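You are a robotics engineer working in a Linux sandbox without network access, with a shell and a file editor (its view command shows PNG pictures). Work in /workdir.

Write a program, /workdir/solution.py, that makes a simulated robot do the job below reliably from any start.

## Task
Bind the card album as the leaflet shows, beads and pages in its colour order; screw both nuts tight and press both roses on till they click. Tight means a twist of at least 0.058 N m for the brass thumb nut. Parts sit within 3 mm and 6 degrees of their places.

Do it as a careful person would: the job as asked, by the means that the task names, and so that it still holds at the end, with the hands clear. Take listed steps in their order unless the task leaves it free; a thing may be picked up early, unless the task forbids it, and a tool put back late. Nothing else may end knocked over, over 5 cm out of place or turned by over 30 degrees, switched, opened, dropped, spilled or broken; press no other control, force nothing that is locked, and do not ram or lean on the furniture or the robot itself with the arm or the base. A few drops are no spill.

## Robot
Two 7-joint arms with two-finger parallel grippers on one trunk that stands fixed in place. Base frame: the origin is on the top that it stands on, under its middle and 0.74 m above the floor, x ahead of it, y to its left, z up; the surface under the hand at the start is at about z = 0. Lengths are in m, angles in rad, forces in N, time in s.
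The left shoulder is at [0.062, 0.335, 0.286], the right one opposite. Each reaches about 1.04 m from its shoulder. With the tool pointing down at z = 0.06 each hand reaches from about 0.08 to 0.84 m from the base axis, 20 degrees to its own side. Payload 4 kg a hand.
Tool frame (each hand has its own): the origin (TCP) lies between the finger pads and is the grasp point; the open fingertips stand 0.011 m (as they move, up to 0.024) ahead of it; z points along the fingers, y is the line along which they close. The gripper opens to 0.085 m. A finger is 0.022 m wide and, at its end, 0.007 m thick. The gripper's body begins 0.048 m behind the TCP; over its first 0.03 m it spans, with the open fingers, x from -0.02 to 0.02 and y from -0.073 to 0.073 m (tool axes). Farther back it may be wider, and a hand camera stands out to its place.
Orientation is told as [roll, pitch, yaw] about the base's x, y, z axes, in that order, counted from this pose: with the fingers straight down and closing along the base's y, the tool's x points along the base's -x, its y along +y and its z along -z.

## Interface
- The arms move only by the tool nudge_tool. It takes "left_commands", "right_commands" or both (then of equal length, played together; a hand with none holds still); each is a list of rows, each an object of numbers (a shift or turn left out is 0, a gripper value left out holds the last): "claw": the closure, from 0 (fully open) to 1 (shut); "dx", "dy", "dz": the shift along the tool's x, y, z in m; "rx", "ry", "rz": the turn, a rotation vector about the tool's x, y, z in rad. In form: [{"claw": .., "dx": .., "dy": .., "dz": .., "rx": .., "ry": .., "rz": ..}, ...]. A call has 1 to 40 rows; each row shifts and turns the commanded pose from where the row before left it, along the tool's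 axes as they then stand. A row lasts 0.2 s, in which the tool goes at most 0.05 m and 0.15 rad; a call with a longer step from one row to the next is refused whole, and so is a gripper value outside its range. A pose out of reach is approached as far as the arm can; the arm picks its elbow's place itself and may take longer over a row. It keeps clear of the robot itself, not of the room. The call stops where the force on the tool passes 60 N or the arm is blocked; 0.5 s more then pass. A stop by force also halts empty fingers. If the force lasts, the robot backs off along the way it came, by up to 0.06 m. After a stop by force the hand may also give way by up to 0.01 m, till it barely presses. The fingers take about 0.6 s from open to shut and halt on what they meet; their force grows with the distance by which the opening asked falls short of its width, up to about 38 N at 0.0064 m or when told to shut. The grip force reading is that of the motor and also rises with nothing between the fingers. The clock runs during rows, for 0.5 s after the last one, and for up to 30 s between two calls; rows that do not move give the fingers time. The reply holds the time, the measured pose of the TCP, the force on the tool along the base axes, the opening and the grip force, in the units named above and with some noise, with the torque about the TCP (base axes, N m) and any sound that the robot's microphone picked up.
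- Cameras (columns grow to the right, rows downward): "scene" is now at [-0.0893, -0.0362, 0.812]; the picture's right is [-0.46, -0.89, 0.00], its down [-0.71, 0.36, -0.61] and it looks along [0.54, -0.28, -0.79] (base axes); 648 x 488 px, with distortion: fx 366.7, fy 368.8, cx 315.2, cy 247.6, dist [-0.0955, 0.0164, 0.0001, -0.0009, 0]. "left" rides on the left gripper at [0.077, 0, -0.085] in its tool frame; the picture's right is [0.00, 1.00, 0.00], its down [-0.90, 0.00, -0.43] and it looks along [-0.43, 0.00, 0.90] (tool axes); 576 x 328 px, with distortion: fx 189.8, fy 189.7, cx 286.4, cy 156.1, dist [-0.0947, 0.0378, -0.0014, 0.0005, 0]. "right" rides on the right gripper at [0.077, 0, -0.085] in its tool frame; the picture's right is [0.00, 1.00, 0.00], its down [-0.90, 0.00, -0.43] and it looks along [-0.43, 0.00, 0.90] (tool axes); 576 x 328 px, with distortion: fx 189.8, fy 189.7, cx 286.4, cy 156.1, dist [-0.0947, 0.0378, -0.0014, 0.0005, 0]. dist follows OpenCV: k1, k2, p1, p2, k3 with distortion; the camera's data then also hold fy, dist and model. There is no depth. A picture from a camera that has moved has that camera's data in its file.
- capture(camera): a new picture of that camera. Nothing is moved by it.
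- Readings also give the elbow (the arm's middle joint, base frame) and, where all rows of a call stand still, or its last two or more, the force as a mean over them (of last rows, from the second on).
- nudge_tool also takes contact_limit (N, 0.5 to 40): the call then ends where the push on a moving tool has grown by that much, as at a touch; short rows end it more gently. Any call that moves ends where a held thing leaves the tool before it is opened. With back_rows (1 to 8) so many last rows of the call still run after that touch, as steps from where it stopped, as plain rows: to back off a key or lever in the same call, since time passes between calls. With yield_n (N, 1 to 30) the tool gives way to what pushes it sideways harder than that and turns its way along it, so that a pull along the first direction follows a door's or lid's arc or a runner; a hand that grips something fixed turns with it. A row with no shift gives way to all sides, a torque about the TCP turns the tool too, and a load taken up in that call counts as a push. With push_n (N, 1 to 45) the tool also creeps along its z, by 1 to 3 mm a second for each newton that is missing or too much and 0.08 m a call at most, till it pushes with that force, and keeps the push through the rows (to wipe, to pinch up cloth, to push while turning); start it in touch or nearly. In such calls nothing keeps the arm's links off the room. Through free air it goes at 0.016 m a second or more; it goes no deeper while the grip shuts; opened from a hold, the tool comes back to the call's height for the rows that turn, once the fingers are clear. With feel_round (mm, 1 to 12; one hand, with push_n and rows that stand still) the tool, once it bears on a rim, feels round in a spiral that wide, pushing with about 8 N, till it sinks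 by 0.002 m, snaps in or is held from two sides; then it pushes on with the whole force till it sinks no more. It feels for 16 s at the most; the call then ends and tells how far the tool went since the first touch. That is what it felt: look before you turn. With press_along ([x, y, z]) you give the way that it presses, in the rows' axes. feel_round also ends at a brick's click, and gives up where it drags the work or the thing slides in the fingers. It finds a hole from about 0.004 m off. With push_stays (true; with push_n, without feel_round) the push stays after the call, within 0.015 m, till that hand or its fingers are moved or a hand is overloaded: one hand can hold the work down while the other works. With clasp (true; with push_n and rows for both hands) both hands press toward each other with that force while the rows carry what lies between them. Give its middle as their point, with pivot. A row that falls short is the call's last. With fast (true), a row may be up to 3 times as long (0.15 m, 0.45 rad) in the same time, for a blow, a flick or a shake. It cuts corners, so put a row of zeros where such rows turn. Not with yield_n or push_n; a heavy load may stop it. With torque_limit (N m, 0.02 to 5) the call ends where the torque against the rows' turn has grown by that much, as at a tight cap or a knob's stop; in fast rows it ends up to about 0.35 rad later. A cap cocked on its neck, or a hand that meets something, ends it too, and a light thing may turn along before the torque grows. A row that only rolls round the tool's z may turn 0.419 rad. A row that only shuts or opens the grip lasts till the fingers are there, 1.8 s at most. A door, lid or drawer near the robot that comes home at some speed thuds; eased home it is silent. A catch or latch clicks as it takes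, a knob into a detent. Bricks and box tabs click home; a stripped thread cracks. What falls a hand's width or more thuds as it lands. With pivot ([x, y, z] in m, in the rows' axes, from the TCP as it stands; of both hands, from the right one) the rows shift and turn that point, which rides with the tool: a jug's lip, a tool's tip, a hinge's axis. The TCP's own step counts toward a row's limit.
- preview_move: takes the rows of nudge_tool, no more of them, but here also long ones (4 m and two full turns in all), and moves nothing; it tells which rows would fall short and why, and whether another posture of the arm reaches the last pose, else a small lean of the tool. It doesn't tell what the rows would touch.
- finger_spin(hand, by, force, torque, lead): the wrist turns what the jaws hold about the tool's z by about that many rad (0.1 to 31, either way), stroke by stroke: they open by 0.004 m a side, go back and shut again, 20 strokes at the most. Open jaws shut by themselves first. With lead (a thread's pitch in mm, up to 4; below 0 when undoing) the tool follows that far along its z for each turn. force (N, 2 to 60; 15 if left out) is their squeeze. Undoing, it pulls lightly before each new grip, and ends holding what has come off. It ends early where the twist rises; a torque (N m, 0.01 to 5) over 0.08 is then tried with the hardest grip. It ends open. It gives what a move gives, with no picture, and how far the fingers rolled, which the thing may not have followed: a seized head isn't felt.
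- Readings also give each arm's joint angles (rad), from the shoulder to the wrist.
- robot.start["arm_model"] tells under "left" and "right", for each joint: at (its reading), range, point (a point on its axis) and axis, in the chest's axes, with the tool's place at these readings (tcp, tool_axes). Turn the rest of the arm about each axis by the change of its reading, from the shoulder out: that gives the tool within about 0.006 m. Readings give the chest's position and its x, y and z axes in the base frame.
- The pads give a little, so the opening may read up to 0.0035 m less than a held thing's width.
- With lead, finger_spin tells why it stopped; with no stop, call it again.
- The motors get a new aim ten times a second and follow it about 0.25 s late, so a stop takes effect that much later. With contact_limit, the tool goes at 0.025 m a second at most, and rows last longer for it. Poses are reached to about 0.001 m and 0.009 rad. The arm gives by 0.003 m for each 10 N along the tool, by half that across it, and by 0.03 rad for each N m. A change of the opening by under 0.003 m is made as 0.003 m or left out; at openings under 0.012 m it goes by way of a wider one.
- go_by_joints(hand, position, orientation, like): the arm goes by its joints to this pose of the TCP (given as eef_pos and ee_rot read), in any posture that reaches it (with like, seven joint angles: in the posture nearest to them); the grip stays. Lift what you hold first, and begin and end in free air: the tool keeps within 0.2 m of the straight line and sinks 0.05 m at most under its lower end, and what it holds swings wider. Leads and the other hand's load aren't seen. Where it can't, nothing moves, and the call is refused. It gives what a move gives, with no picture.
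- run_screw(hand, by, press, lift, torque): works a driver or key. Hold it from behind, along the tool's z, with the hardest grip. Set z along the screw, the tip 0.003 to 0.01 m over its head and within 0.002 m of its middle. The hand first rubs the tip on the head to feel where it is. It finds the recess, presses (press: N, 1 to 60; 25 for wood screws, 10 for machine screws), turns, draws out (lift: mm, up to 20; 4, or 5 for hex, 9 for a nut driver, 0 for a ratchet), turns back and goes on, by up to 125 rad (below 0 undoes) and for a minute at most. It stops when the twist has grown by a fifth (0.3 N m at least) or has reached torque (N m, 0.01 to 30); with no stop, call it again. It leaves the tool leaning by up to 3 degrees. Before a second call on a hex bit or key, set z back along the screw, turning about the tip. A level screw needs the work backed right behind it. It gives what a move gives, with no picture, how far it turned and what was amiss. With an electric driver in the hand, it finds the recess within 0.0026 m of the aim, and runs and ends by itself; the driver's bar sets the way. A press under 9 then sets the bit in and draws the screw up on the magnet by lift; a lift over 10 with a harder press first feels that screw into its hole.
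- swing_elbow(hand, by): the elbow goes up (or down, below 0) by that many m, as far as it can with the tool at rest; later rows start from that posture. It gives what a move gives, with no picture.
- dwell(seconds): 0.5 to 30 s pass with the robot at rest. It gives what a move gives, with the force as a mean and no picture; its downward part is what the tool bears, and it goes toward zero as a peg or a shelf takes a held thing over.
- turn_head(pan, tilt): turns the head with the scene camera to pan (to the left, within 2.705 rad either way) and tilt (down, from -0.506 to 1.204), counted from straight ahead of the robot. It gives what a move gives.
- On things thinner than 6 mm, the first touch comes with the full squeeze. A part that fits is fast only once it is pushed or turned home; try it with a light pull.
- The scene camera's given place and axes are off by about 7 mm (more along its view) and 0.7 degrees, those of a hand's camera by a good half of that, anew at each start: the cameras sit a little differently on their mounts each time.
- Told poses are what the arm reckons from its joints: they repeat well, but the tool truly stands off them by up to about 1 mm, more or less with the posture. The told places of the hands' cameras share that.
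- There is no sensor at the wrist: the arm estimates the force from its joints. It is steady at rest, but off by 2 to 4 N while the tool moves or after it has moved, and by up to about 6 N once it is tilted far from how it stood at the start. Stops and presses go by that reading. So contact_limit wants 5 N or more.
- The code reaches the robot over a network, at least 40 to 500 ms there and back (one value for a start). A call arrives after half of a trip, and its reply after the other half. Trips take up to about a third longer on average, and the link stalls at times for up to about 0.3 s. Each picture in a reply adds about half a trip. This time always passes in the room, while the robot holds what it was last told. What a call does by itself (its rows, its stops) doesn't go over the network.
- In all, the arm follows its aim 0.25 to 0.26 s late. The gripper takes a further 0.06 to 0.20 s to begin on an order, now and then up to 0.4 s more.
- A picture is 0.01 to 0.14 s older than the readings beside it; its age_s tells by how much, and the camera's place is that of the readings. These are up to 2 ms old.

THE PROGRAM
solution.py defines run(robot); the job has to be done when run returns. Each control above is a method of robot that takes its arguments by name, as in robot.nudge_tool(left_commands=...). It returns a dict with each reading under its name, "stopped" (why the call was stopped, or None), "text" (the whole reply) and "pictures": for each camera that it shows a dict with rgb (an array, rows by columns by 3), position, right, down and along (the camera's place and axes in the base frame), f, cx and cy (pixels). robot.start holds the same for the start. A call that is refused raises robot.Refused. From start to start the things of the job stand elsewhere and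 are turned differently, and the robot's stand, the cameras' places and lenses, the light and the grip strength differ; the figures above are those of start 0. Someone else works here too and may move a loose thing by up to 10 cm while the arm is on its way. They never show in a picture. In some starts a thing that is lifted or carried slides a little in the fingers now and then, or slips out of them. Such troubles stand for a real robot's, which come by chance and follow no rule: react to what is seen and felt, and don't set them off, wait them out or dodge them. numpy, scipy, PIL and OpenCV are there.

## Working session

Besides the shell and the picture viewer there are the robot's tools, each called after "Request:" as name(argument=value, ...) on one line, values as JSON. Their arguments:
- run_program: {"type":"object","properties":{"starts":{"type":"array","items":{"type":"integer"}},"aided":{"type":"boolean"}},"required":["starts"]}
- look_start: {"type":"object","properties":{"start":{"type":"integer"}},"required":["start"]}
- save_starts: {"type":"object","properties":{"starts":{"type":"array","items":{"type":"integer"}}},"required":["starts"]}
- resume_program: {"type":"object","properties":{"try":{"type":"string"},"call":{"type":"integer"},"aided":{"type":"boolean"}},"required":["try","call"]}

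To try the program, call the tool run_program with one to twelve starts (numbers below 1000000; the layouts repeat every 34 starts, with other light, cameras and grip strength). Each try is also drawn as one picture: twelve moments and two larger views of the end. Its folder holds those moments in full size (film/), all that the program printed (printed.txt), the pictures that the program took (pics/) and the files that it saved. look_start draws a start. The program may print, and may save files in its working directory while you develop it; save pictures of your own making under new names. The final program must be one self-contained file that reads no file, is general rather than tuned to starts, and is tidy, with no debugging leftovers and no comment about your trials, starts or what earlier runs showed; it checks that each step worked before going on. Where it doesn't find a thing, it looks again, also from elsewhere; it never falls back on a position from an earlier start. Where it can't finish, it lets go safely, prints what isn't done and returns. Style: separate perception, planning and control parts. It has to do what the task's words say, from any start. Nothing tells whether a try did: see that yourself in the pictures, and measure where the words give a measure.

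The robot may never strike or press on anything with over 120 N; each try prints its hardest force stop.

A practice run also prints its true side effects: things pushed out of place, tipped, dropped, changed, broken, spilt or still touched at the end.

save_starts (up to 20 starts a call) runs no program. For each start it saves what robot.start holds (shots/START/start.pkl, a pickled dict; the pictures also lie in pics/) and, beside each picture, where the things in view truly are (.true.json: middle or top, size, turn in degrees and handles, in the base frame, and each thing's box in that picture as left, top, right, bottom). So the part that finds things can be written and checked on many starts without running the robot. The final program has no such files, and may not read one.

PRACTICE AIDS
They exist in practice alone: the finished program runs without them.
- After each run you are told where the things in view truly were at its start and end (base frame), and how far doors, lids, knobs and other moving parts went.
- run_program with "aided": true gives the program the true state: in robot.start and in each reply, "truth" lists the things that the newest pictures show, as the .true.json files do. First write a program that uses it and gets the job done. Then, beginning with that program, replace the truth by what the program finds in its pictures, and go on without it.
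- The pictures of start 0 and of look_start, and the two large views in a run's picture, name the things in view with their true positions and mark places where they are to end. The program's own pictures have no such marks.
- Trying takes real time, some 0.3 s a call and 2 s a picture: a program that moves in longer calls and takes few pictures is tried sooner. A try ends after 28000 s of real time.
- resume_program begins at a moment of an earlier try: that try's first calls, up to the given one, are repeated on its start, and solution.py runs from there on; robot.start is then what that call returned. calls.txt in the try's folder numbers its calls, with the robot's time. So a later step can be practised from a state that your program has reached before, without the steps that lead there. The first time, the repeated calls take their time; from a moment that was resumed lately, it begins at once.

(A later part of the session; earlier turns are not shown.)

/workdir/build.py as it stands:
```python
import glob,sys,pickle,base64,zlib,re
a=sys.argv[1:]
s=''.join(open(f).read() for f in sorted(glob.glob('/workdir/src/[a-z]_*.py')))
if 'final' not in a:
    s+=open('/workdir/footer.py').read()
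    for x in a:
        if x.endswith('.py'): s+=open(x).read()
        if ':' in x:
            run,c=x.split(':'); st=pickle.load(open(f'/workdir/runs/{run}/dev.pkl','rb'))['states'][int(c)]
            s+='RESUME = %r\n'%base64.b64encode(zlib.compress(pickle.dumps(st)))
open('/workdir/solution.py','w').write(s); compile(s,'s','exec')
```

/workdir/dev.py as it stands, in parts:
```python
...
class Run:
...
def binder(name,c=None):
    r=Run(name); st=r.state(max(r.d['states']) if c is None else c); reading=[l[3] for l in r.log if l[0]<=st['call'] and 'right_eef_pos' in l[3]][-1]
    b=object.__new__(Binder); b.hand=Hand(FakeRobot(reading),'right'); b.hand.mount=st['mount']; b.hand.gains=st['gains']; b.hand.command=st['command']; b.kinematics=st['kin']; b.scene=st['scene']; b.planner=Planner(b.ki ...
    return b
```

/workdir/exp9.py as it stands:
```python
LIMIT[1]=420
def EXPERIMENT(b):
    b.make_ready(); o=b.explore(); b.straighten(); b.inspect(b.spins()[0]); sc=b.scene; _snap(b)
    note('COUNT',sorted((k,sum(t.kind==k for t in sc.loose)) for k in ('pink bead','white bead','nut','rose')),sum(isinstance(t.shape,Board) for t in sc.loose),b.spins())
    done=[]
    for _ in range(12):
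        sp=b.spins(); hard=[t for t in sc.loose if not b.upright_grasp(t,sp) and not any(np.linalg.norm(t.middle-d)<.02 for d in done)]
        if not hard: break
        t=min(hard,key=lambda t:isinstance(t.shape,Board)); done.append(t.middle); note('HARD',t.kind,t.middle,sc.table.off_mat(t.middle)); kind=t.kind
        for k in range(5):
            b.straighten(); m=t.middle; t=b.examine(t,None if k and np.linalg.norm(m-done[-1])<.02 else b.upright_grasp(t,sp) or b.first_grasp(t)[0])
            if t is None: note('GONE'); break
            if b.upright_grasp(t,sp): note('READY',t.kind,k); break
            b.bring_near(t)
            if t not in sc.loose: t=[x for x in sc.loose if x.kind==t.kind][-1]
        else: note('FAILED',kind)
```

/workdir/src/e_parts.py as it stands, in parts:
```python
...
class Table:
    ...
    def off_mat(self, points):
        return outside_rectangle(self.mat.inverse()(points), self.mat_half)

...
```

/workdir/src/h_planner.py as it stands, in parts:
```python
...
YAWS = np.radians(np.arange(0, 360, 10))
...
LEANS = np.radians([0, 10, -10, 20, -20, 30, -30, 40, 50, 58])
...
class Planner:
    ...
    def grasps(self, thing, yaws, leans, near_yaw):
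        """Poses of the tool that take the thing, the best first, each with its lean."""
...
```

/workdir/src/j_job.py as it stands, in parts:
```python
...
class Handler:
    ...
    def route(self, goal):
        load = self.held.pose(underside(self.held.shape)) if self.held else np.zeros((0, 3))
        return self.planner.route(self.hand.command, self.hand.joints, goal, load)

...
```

```bash
cd /workdir && cat src/d_boards.py src/e_parts.py src/g_kinematics.py; cat dev.py
```

```text
# ======================================================================================
# Perception: boards, and the camera's place on the hand
# ======================================================================================

WORK_AREA = np.array([[0.08, -0.46], [1.04, 0.08]])


@dataclass(eq=False)
class Thing:
    kind: str
    pose: Pose
    score: float = 1.0

    @property
    def shape(self):
        return SHAPES[self.kind]

    @property
    def handle(self):
        """The round piece that the fingers take, and its pose."""
        if isinstance(self.shape, Round):
            return self.shape, self.pose
        return KNOB, self.pose @ Pose(BUTTON + self.shape.height * Z)

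    @property
    def middle(self):
        return self.pose(Z * self.shape.height / 2)

    def bodies(self, margin):
        """Convex bodies that together enclose it, each a set of points; the first is the handle."""
        if isinstance(self.shape, Round):
            return [self.pose(prism(np.zeros(3), self.shape.radius + margin, self.shape.height))]
        top, tiles = self.shape.height, 1 if self.pose.tilt < 0.03 else 8
        xs, ys = (np.linspace(-half, half, tiles + 1) for half in BOARD_HALF + margin)
        bodies = [prism(BUTTON, BUTTON_RADIUS + margin, top + BUTTON_HEIGHT)]
        bodies += [lattice(xs[i:i + 2], ys[j:j + 2], [0, top]) for i in range(tiles) for j in range(tiles)]
        if self.kind == "back cover":
            bodies += [prism(post, POST_RADIUS + margin, POST_TOP) for post in POSTS]
        if self.kind == "front cover":
            bodies += [prism(stud, STUD_RADIUS + margin, top + STUD_HEIGHT) for stud in STUDS]
        return [self.pose(body) for body in bodies]


class GroundMap:
    """A picture laid out flat on a level plane; rows run along x, columns along y."""

    def __init__(self, view, height, cell, steepest=1.0):
        camera = view.camera.p
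        radius = (camera[2] - height) * np.tan(steepest)
        low, high = np.clip([camera[:2] - radius, camera[:2] + radius], *WORK_AREA)
        xs, ys = (np.arange(a, max(b, a + 2 * cell), cell) for a, b in zip(low, high))
        self.eye, self.cell = camera, cell
        self.points = lattice(xs, ys, [height]).reshape(len(xs), len(ys), 3).astype(np.float32)
        pixels = view.project(self.points)
        self.rgb = view.sample(view.rgb, pixels)
        self.seen = (view.sample(view.clear, pixels) > 0) & (
            np.linalg.norm(self.points[..., :2] - camera[:2], axis=-1) < radius)

    def behind(self, bodies):
        """The mask of the cells in which these convex bodies, each a set of points, would show."""
        mask = np.zeros(self.seen.shape, np.uint8)
        origin = self.points[0, 0]
        for points in bodies:
            rays = points - self.eye
            flat = self.eye + rays * (origin[2] - self.eye[2]) / np.minimum(rays[:, 2:], -0.01)
            cells = np.round((flat - origin)[:, [1, 0]] / self.cell).astype(np.int32)
            cv2.fillConvexPoly(mask, cv2.convexHull(cells), 1)
        return mask > 0


def peaks(score, least, apart):
    """The indices of the local maxima over a least score, the best first."""
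    found = np.argwhere((score >= cv2.dilate(score, np.ones((apart, apart)))) & (score > least))
    return [tuple(index) for index in found[np.argsort(-score[tuple(found.T)])]]


def square_candidates(view, height, cell=0.002):
    """Level poses, up to quarter turns, at which edges form a square of a board's size."""
    ground = GroundMap(view, height, cell, steepest=1.15)
    dx, dy = (cv2.Sobel(ground.rgb, cv2.CV_32F, *order, scale=0.125) for order in ((0, 1), (1, 0)))
    seen = cv2.erode(ground.seen.astype(np.uint8), np.ones((3, 3)), borderValue=0) > 0
    energy = (dx * dx + dy * dy).sum(2) + 1e-3
    half, size = BOARD_HALF.mean() / cell, int(np.linalg.norm(BOARD_HALF) / cell) + 2
    yaws = np.radians(np.arange(0, 90, 3))
    scores = np.zeros((len(yaws),) + seen.shape, np.float32)
    for score, yaw in zip(scores, yaws):
        for angle in (yaw, yaw + np.pi / 2):
            c, s = np.cos(angle), np.sin(angle)
            across = ((c * dx + s * dy) ** 2).sum(2)
            edge = np.sqrt(across / (across + EDGE_CONTRAST**2)) * (across / energy) ** 4
            edge = np.where(seen, cv2.dilate(edge.astype(np.float32), np.ones((2, 2))) - 0.3, 0)
            sides = lattice([-half, half], np.linspace(-half, half, 80)) @ [[c, s], [-s, c]]
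            kernel = np.zeros((2 * size + 1,) * 2, np.float32)
            np.add.at(kernel, tuple(np.round(sides + size).astype(int).T), 0.5 / len(sides))
            score += cv2.filter2D(edge.astype(np.float32), -1, kernel, borderType=cv2.BORDER_CONSTANT)
    return [Pose.level(*ground.points[index], yaws[scores[:, index[0], index[1]].argmax()])
            for index in peaks(scores.max(0), 0.15, 15)[:8]]


def best_shift(view, shape, pose, shifts):
    """Of the given shifts of a pose, the one that the picture bears out best, with its score."""
    points, _, normals, share = view.outline(shape, pose)
    if share < 0.4:
        return 0.0, pose
    scores = view.edge_support(view.project(pose(points) + shifts[:, None]), normals).mean(1)
    return scores.max(), pose.shifted(shifts[scores.argmax()])


def boards_by_margin(view, pose):
    """Which boards have a margin of the colour seen at this pose."""
    points = pose(lattice(np.linspace(-0.058, -0.036, 4), np.linspace(-0.054, 0.054, 16), [PAGE.height]))
    seen = view.sees(points)
    if seen.sum() < 8:
        return []
    shade = chroma(np.median(view.colours(points)[seen], 0))
    name = min(SHADES, key=lambda name: np.linalg.norm(shade - SHADES[name]))
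    return [kind for kind in SHAPES if kind.endswith(name) and np.linalg.norm(shade - SHADES[name]) < 0.25]


def find_boards(view, ground=MAT_TOP):
    """The pages and covers in a picture that lie about level at this height."""
    shifts = lattice(*[np.linspace(-0.009, 0.009, 13)] * 2, [0.0])
    boards = []
    for square in square_candidates(view, ground + PAGE.height):
        guesses = []
        for quarter in range(4):
            pose = square.at_height(ground) @ Pose.level(0, 0, 0, quarter * np.pi / 2)
            for kind in boards_by_margin(view, pose):
                guesses.append((*best_shift(view, SHAPES[kind], pose, shifts), kind))
        guesses.sort(key=lambda guess: -guess[0])
        for score, pose, kind in guesses[:3]:
            if score > max(0.3, 0.7 * guesses[0][0]):
                pose = fit_pose([view], SHAPES[kind], pose, slack(0.005, 0.003, 0.03, 0.05), (3, 2))
                boards.append(Thing(kind, pose, support([view], SHAPES[kind], pose)))
    return distinct([board for board in boards if board.score > 0.62], 0.07)


def distinct(things, apart):
    """Of things that stand at one place, only the best."""
    kept = []
    for thing in sorted(things, key=lambda thing: -thing.score):
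        if all(np.linalg.norm((thing.middle - other.middle)[:2]) > apart for other in kept):
            kept.append(thing)
    return kept


def calibrate(views):
    """Corrects the camera's place in pictures of the mat; returns the correction and the boards."""
    sightings = [(view, board) for view in views for board in find_boards(view)]
    if not sightings:
        return np.zeros(6), []
    seen_from = [view.camera.inverse() @ board.pose for view, board in sightings]
    mount = calibrate_mount(sightings)
    for view in views:
        view.remount(mount)
    boards = distinct([Thing(board.kind, view.camera @ pose, board.score - steepness(view, board.middle))
                       for (view, board), pose in zip(sightings, seen_from)], 0.05)
    for board in boards:
        board.pose = fit_pose([view for view, seen in sightings if nearest(boards, seen.middle) is board], board.shape,
                              Pose.level(*board.pose.p[:2], MAT_TOP, board.pose.yaw),
                              slack(0.003, 0.0002, 0.002, 0.02), (3, 2, 1.5))
    return mount, boards


def calibrate_mount(sightings):
    """The camera's error of place that makes all sightings (view, board) of each board agree."""
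    boards = distinct([board for _, board in sightings], 0.02)
    owners = [int(np.argmin([np.linalg.norm(board.pose.p - other.pose.p) for other in boards]))
              for _, board in sightings]
    spread = np.r_[0.004, 0.004, 0.007, [0.007] * 3, np.tile(slack(0.01, 0.0003, 0.003, 0.03), len(boards))]
    for index, board in enumerate(boards):
        if board.kind.endswith("page"):
            spread[6 * index + 8:6 * index + 11] = 0.001, 0.03, 0.03

    def poses(x):
        for view, _ in sightings:
            view.remount(x[:6])
        level = [Pose.level(*board.pose.p[:2], MAT_TOP, board.pose.yaw) for board in boards]
        placed = [pose.adjusted(step) for pose, step in zip(level, x[6:].reshape(-1, 6))]
        return [placed[owner] for owner in owners]

    matches = [EdgeMatch(view, board.shape, board.pose, 1.5) for view, board in sightings]
    x = np.zeros(len(spread))
    for tolerance in (20.0, 3.0, 0.8):
        for match in matches:
            match.tolerance = tolerance
        x = solve(lambda x: np.hstack([match.misfit(pose) for match, pose in zip(matches, poses(x))]), spread, x)
    return x[:6]


# ======================================================================================
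# Perception: mat, leaflet and small parts
# ======================================================================================

SHEET_LEAN, SHEET_HALF_WIDTH, SHEET_LENGTH = 0.52, 0.215, 0.33
PANEL_COLUMNS, PANEL_ROWS = np.linspace(-0.207, 0.207, 6), np.linspace(0.277, 0.007, 4)
DARK_GRAIN = np.array([0.025, -0.025])  # from the wood's usual shade to the middle of its range
PRINTED_HUES = {"yellow page": 48, "green page": 110, "blue page": 210, "purple page": 275}


def disc(radius):
    return cv2.getStructuringElement(cv2.MORPH_ELLIPSE, (2 * radius + 1,) * 2)


@dataclass(frozen=True)
class Table:
    """The mat, the table's right edge, and the colours of both."""

    mat: Pose
    mat_half: np.ndarray
    right_edge: float
    shades: tuple

    def off_mat(self, points):
        return outside_rectangle(self.mat.inverse()(points), self.mat_half)

    def ground(self, points):
        return np.where(self.off_mat(points) < 0, MAT_TOP, 0.0)

    def strangeness(self, rgb):
        """How far colours are from those of the mat and the bare top."""
        shade = chroma(rgb)
        return np.minimum(*(np.linalg.norm(shade - known, axis=-1) for known in self.shades))


def find_table(views, boards):
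    grounds = [GroundMap(view, MAT_TOP, 0.0015, steepest=0.9) for view in views]
    bodies = [body for board in boards for body in board.bodies(0.004)]
    points, shades = [], []
    for ground in grounds:
        shade = chroma(ground.rgb)
        green = (shade[..., 0] < -0.1) & (shade[..., 1] < 0) & ground.seen & ~ground.behind(bodies)
        green = cv2.morphologyEx(green.astype(np.uint8), cv2.MORPH_OPEN, np.ones((9, 9))) > 0
        points.append(ground.points[green])
        shades.append(shade[green])
    if sum(map(len, points)) < 10000:
        return None
    centre, size, degrees = cv2.minAreaRect(np.vstack(points)[:, :2].copy())
    quarters = int(np.round(degrees / 90))
    mat, half = Pose.level(*centre, 0.0, np.radians(degrees - 90 * quarters)), np.roll(size, quarters) / 2 + 0.001

    def colours_along(points):
        return np.median(np.vstack([view.colours(points)[view.sees(points)] for view in views]), 0)

    xs = np.linspace(-0.3, 0.3, 80)
    wood = chroma(colours_along(mat(lattice(xs, [-half[1] - 0.008, half[1] + 0.008], [0.0]))))
    ys = centre[1] - half[1] - np.arange(0.008, 0.07, 0.002)
    profile = np.array([colours_along(lattice(centre[0] + xs, [y], [0.0])).sum() for y in ys])
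    edge = ys[1:-1][np.argmax(profile[:-2] - profile[2:])]
    return Table(mat, half, edge, (np.median(np.vstack(shades), 0), wood + DARK_GRAIN))


def on_sheet(across, up):
    """Points of the leaflet's sheet, in a level frame at the middle of its lower edge."""
    return lattice(across, up) @ [[1, 0, 0], [0, np.sin(SHEET_LEAN), np.cos(SHEET_LEAN)]]


def find_leaflet(view, table):
    """The pose at which the lines between the leaflet's panels fall on dark lines of the picture."""
    grey = view.rgb.mean(2)
    darkness = 1 - grey / (cv2.morphologyEx(grey, cv2.MORPH_CLOSE, np.ones((5, 5))) + 1)
    lines = np.minimum(darkness / 0.08, 1) * view.clear
    grid = np.vstack([on_sheet(PANEL_COLUMNS, np.linspace(0.015, 0.27, 18)),
                      on_sheet(np.linspace(-0.2, 0.2, 28), PANEL_ROWS)])
    beside = np.vstack([on_sheet(PANEL_COLUMNS[[0, -1]] + [-0.004, 0.004], np.linspace(0.015, 0.27, 18)),
                        on_sheet(np.linspace(-0.2, 0.2, 28), PANEL_ROWS[1:] + 0.005)])
    best, score = table.mat.shifted(Y * (table.mat_half[1] + 0.04)), 0.0
    for along, across, spin, step in ((0.2, 0.05, 0.12, 0.003), (0.004, 0.004, 0.02, 0.001)):
        shifts = lattice(np.arange(-along, along, step), np.arange(-across, across, step), [0.0])
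        centre, score = best, -1.0
        for yaw in np.arange(-spin, spin, 5 * step):
            pose = centre @ Pose.level(0, 0, 0, yaw)
            on, off = (view.sample(lines, view.project(np.float32(pose(points) + shifts[:, None])))
                       .mean(1) for points in (grid, beside))
            if (on - off).max() > score:
                best, score = pose.shifted(shifts[(on - off).argmax()]), (on - off).max()
    return best, score


def read_leaflet(view, leaflet):
    """The beads and pages of panels 2 to 10, from the lowest up, or None if they are unclear."""

    def patch(number, across, down):
        row, column = divmod(number - 1, 5)
        return view.colours(leaflet(on_sheet(PANEL_COLUMNS[column] + np.linspace(*across, 30),
                                             PANEL_ROWS[row] - np.linspace(*down, 30))))

    order = []
    for number in range(2, 11):
        paper = np.median(patch(number, (0.025, 0.045), (0.005, 0.018)), 0)
        if number % 2 == 0:
            redness = np.median(chroma(200 * patch(number, (0.065, 0.076), (0.005, 0.015)) / paper)[:, 0])
            order.append("pink bead" if redness > 0.35 else "white bead" if abs(redness) < 0.2 else None)
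        else:
            colours = 200 * patch(number, (0.008, 0.03), (0.028, 0.052)) / paper
            hue, saturation, _ = cv2.cvtColor(np.float32([colours]), cv2.COLOR_RGB2HSV)[0].T
            hue = np.radians(hue[saturation >= np.percentile(saturation, 75)])
            order.append(max(PRINTED_HUES, key=lambda name: np.cos(hue - np.radians(PRINTED_HUES[name])).sum()))
    return order if None not in order and sorted(order[1::2]) == sorted(PRINTED_HUES) else None


def name_part(colours, radius, width):
    """What a patch of these colours and this size is; glare may have bleached most of it."""
    red, blue = chroma(colours).T
    if np.percentile(blue, 35) < -0.38:
        return "nut"
    if np.percentile(red + blue, 97) > 0.06 and radius < 0.014:
        return "pink bead"
    return "rose" if width > 0.0245 else "white bead"


def name_bead(view, pose):
    """A bead's name by the colour of its flank, which glare leaves alone."""
    normals = ring(1.0) @ pose.R.T
    normals = normals[np.argsort(-normals @ (view.camera.p - pose.p))[:6]]
    points = np.vstack([pose(Z * share * BEAD.height) + BEAD.radius * normals for share in (0.4, 0.55, 0.7)])
    note("flank", np.median(chroma(view.colours(points)), 0))
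    return "pink bead" if np.median(chroma(view.colours(points)).sum(1)) > 0.12 else "white bead"


def find_parts(view, table, covered, cell=0.001, reach=24):
    """The beads, nuts and roses in a picture, each taken to lie flat; none are sought behind covered."""
    ground = GroundMap(view, 0.012, cell, steepest=0.95)
    bare = ground.seen & ~ground.behind(covered)
    strange = (table.strangeness(ground.rgb) > 0.15) & bare & (ground.rgb.max(2) > 25)
    solid = cv2.morphologyEx(binary_fill_holes(strange).astype(np.uint8), cv2.MORPH_OPEN, disc(3))
    depth = cv2.GaussianBlur(cv2.distanceTransform(solid, cv2.DIST_L2, 5), (0, 0), 1) * cell
    patches = cv2.connectedComponents(solid)[1]
    parts = []
    for index in peaks(depth, 0.0035, 15):
        window = tuple(slice(max(0, i - reach), i + reach + 1) for i in index)
        points, colours = ground.points[window], ground.rgb[window]
        radius = depth[index] + cell
        beyond = np.linalg.norm(points - ground.points[index], axis=2) - radius
        patch = (beyond < 0.005) & (patches[window] == patches[index])
        area, own = patch.sum() * cell**2, colours[patch & strange[window]]
        whole = ground.seen[window][beyond < 0.002].all() and 0 < min(index)
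        if area < 0.00011 or radius > 0.018 or not whole or nearest(parts, ground.points[index], 0.014):
            continue
        around = chroma(colours[(np.abs(beyond - 0.007) < 0.002) & ground.seen[window]])
        if np.mean(np.linalg.norm(around - np.median(chroma(own), 0), axis=1) < 0.07) < 0.25:
            centre = points[patch].mean(0)
            width = np.ptp(points[patch] @ unit(np.cross(centre - ground.eye, Z))) + cell
            parts.append(Thing(name_part(own, radius, width), Pose.level(*centre[:2], table.ground(centre)),
                               1 / np.linalg.norm(centre - ground.eye)))
    return parts


def resting_pose(shape, axis, seen_at, eye, table):
    """The pose of a round part that rests with this axis, its middle on the eye's ray through seen_at."""
    sine = np.linalg.norm(axis[:2])
    ground = MAT_TOP if table.off_mat(seen_at) < (-0.004 if sine else 0.004) else 0.0
    height = ground + shape.radius * sine + shape.height / 2 * abs(axis[2])
    middle = eye + (seen_at - eye) * (height - eye[2]) / (seen_at[2] - eye[2])
    return Pose(middle - axis * shape.height / 2, turn_onto(Z, axis))


def resting_axes(place, table):
    """The axes other than upright that a round part may have there: on its rim, or leaning on the mat."""
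    ways = ring(1.0, count=12) @ table.mat.R.T
    axes = list(ways)
    if -0.004 < table.off_mat(place) < 0.016:
        outward = max(ways[::3], key=lambda way: table.off_mat(place + 0.005 * way))
        axes += [np.sin(tilt) * outward + np.cos(tilt) * Z for tilt in np.radians([15, 25, 35, 45, 55, 70])]
    return axes


def fit_part(view, part, table):
    """A round part with its tilt, from a close picture."""
    shape, shifts = part.shape, lattice(*[np.linspace(-0.0045, 0.0045, 9)] * 2, [0.0])
    upright, *tipped = [best_shift(view, shape, resting_pose(shape, axis, part.middle, view.camera.p, table), shifts)
                        for axis in [Z] + resting_axes(part.middle, table)]
    fits = []
    for _, pose in [upright] + sorted(tipped, key=lambda guess: -guess[0])[:3]:
        pose = fit_pose([view], shape, pose, slack(0.003, 0.0003, 0.1 * (pose is not upright[1]), 0), (2.5, 1.5))
        fits.append(Thing(part.kind, pose, support([view], shape, pose)))

    def credit(fit):
        if fit.pose.tilt > 0.01:
            return fit.score
        in_the_mat = fit.pose.p[2] < MAT_TOP / 2 and table.off_mat(fit.middle) < shape.radius - 0.002
        return fit.score + (-0.3 if in_the_mat else 0.08)

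    return max(fits, key=credit)


# ======================================================================================
# Planning: the arm's joints
# ======================================================================================

SWIVEL = 0.7  # how far the elbow stands outward from straight up
ROW_SHIFT, ROW_TURN = 0.045, 0.14


class Kinematics:
    def __init__(self, start, side):
        model = start["arm_model"][side]
        chest = Pose(np.array(start["chest position"]), np.array(start["chest axes"]).T)
        self.zero, self.limits = np.array(model["at"]), np.array(model["range"])
        self.points, self.axes = chest(model["point"]), unit(np.array(model["axis"]) @ chest.R.T)
        self.tool = chest @ Pose(np.array(model["tcp"]), np.array(model["tool_axes"]).T)
        self.shoulder = self.points[1]
        self.wrist_in_tool = self.tool.inverse()(self.points[5]) * Z

    def forward(self, joints):
        """The tool's pose, and each joint's place and axis."""
        R, p, places, axes = np.eye(3), np.zeros(3), [], []
        for point, axis, angle in zip(self.points, self.axes, joints - self.zero):
            places.append(R @ point + p)
            axes.append(R @ axis)
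            R = R @ turn(axis * angle)
            p = places[-1] - R @ point
        return Pose(p, R) @ self.tool, np.array(places), np.array(axes)

    def swivel(self, joints):
        places = self.forward(joints)[1]
        line = unit(places[5] - places[1])
        up, elbow = unit(Z - line[2] * line), places[3] - places[1]
        return np.arctan2(elbow @ np.cross(line, up), elbow @ up)

    def inverse(self, goal, joints, swivel=None):
        """The nearest joint angles that reach the goal, or None."""
        for _ in range(30):
            pose, places, axes = self.forward(joints)
            error = np.r_[goal.p - pose.p, 0.3 * cv2.Rodrigues(goal.R @ pose.R.T)[0][:, 0]]
            slopes = np.hstack([np.cross(axes, pose.p - places), 0.3 * axes]).T
            if swivel is not None:
                now = self.swivel(joints)
                nudged = [self.swivel(joints + nudge) for nudge in 1e-4 * np.eye(7)]
                slopes = np.vstack([slopes, 0.1 * (np.array(nudged) - now) / 1e-4])
                error = np.r_[error, 0.1 * (swivel - now)]
            if np.abs(error).max() < 5e-4:
                return joints
            step = slopes.T @ np.linalg.solve(slopes @ slopes.T + 1e-4 * np.eye(len(error)), error)
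            joints = joints + step * min(1.0, 0.4 / np.abs(step).max())
        return None

    def follow(self, poses, joints):
        """The joint angles after these poses, or None where one is out of reach or near a stop."""
        spare = np.minimum(0.1, np.abs(self.limits - joints[:, None]).min(1) - 0.03)
        for pose in poses:
            joints = self.inverse(pose, joints)
            if joints is None or np.any(np.abs(joints - self.limits.mean(1)) > np.ptp(self.limits, axis=1) / 2 - spare):
                return None
        return joints

    def reaches(self, places, axes):
        """Whether the wrist is at an easy distance with the TCP at these places and lifted from them."""
        wrist = places + axes @ self.wrist_in_tool - self.shoulder
        lifted = wrist + (TRAVEL_HEIGHT - places[..., 2:]) * Z
        near, far = np.sort([np.linalg.norm(wrist, axis=-1), np.linalg.norm(lifted, axis=-1)], axis=0)
        return (near > 0.27) & (far < 0.715) & (np.linalg.norm(wrist[..., :2], axis=-1) > 0.25)


def lean_and_yaw(axes):
    """Tool axes as a lean, given as a rotation vector, followed by a turn about the vertical."""
    lean = turn_onto(-Z, axes[:, 2])
    yaw = Pose(np.zeros(3), lean.T @ axes @ TOOL_DOWN).yaw
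    return rotation_vector(lean) @ turn(Z * yaw), yaw


def line(start, goal, extra_turns=0, step=ROW_SHIFT):
    """Poses a row apart, straight from start to goal; the yaw takes the short way plus whole turns."""
    (lean, yaw), (goal_lean, goal_yaw) = lean_and_yaw(start.R), lean_and_yaw(goal.R)
    spin = wrap(goal_yaw - yaw) + 2 * np.pi * extra_turns
    rows = max(np.linalg.norm(goal.p - start.p) / step, (abs(spin) + np.linalg.norm(goal_lean - lean)) / ROW_TURN)
    return [Pose(start.p + share * (goal.p - start.p),
                 turn(Z * (yaw + share * spin)) @ turn(lean + share * (goal_lean - lean)) @ TOOL_DOWN)
            for share in np.linspace(0, 1, int(np.ceil(rows - 1e-6)) + 1)[1:]]
import glob,pickle,time,json,sys,os
for _f in sorted(glob.glob('/workdir/src/[a-z]_*.py')): exec(compile(open(_f).read(),_f,'exec'))
np.set_printoptions(precision=4,suppress=True,linewidth=190)
def oldview(l,m=np.zeros(6)):
    p,r=l; return View(p,Pose(np.array(r['right_eef_pos']),Rotation.from_euler('xyz',r['right_ee_rot']).as_matrix()@TOOL_DOWN),r['right_gripper_width'],m,np.ones(3,'f'))
def oldlog(run):
    L=pickle.load(open(f'/workdir/runs/{run}/log.pkl','rb')); return L
def save(p,rgb): cv2.imwrite(p,np.ascontiguousarray(np.clip(rgb,0,255).astype('u1')[...,::-1]))
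def tile(ims,n):
    h=max(i.shape[0] for i in ims); w=max(i.shape[1] for i in ims)
    ims=[np.pad(i,((0,h-i.shape[0]),(0,w-i.shape[1]),(0,0))) for i in ims]
    ims+= [np.zeros_like(ims[0])]*(-len(ims)%n)
    return np.vstack([np.hstack(ims[i:i+n]) for i in range(0,len(ims),n)])
def overlay(v,items,k=2,crop=None):
    im=cv2.resize(np.clip(v.rgb,0,255).astype('u1'),None,fx=k,fy=k,interpolation=cv2.INTER_CUBIC)
    for sh,po in items:
        for u in v.outline(sh,po)[1]: cv2.circle(im,tuple(np.round((u+.5)*k-.5).astype(int).tolist()),max(0,k//4),(0,255,255),-1)
    if crop is not None:
        u,r=crop; u=((u+.5)*k).astype(int)+r*k; im=np.pad(im,((r*k,r*k),(r*k,r*k),(0,0))); u=np.clip(u,r*k,np.array(im.shape[1::-1])-r*k); im=im[u[1]-r*k:u[1]+r*k,u[0]-r*k:u[0]+r*k]
    return im
_s=open('/workdir/footer.py').read(); exec(_s[_s.index('def _enc'):_s.index('_STATES = {}')].replace('_enc','enc').replace('_dec','dec'))
class Run:
    def __init__(s,name):
        s.dir=sorted(glob.glob(f'/workdir/runs/{name}'))[-1]; s.d=pickle.load(open(s.dir+'/dev.pkl','rb')); s.mount=s.d['mount']; s.gains=s.d.get('gains',np.ones(3,'f')); s.log=s.d['log']; s.n=len(s.d['views'])
    def view(s,i,mount=None):
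        w=s.d['views'][i]; R=w['told'][1]
        return View(dict(rgb=cv2.imdecode(w['png'],1),f=w['focal'][0],fy=w['focal'][1],cx=w['middle'][0],cy=w['middle'][1],dist=w['dist'],position=w['told'][0],right=R[:,0],down=R[:,1],along=R[:,2]),Pose(*w['tool']),w['opening'],s.mount if mount is None else mount,s.gains)
    def state(s,c=None):
        k=sorted(s.d['states']); k=k[0] if c is None else [x for x in k if x<=c][-1]
        return {a:dec(b) for a,b in s.d['states'][k].items()}

def dataset():
    D=pickle.load(open('/workdir/data.pkl','rb'))
    for n,d in D.items():
        r=Run(n); r.mount=d['mount']; r.gains=colour_gains([r.view(i) for i in range(7)]); yield n,d,r

class FakeRobot:
    def __init__(s,reading): s.start=reading
def binder(name,c=None):
    r=Run(name); st=r.state(max(r.d['states']) if c is None else c); reading=[l[3] for l in r.log if l[0]<=st['call'] and 'right_eef_pos' in l[3]][-1]
    b=object.__new__(Binder); b.hand=Hand(FakeRobot(reading),'right'); b.hand.mount=st['mount']; b.hand.gains=st['gains']; b.hand.command=st['command']; b.kinematics=st['kin']; b.scene=st['scene']; b.planner=Planner(b.kinematics,b.scene); b.held=st['held']; b.steps=st['steps']; b.run=r; b.random=np.random.default_rng()
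    return b
```

```bash
cd /workdir && cat > t9.py <<'E'
from dev import *
r=Run('014_start209'); ks=sorted(r.d['states']); b=binder('014_start209',ks[-2])
print(b.scene.table, b.hand.joints)
for t in b.scene.loose:
    g=b.planner.grasps(t,YAWS,LEANS,0); print(t.kind,t.middle,b.scene.table.off_mat(t.middle),len(g),[bool(b.route(x[0])) for x in g[:25]])
E
python t9.py; ls runs/014_start209; grep -n -i "rose" runs/014_start209/*.txt | head -20
```

```text
Table(mat=Pose(p=array([ 0.559 , -0.2005,  0.    ]), R=array([[1., 0., 0.],
       [0., 1., 0.],
       [0., 0., 1.]])), mat_half=array([0.3485, 0.1785]), right_edge=np.float64(-0.4150000081062317), shades=(array([-0.3393, -0.2204], dtype=float32), array([ 0.2067, -0.3283]))) [-0.084  0.963 -0.932  1.274  0.768  1.264  2.307]
nut [ 0.676  -0.069   0.0125] -0.046958304941654205 107 [True, True, True, True, True, True, True, True, True, True, True, True, True, True, True, True, True, True, True, True, True, True, True, True, True]
white bead [ 0.736  -0.3867  0.005 ] 0.007698774337768555 12 [True, True, True, True, True, True, True, True, True, True, True, True]
nut [ 0.5338 -0.0329  0.0125] -0.010866574943065643 122 [True, True, True, True, True, True, True, True, True, True, True, True, True, True, True, True, True, True, True, True, True, True, True, True, True]
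rose [ 0.4197 -0.2954  0.014 ] -0.08364924788475037 206 [True, True, True, True, True, True, True, True, True, True, True, True, True, True, True, True, True, True, True, True, True, True, True, True, True]
calls.txt
dev.pkl
film
film.png
notes.txt
pics
printed.txt
solution.py
```

```bash
cd /workdir && python build.py exp9.py
```

```text
(no output)
```

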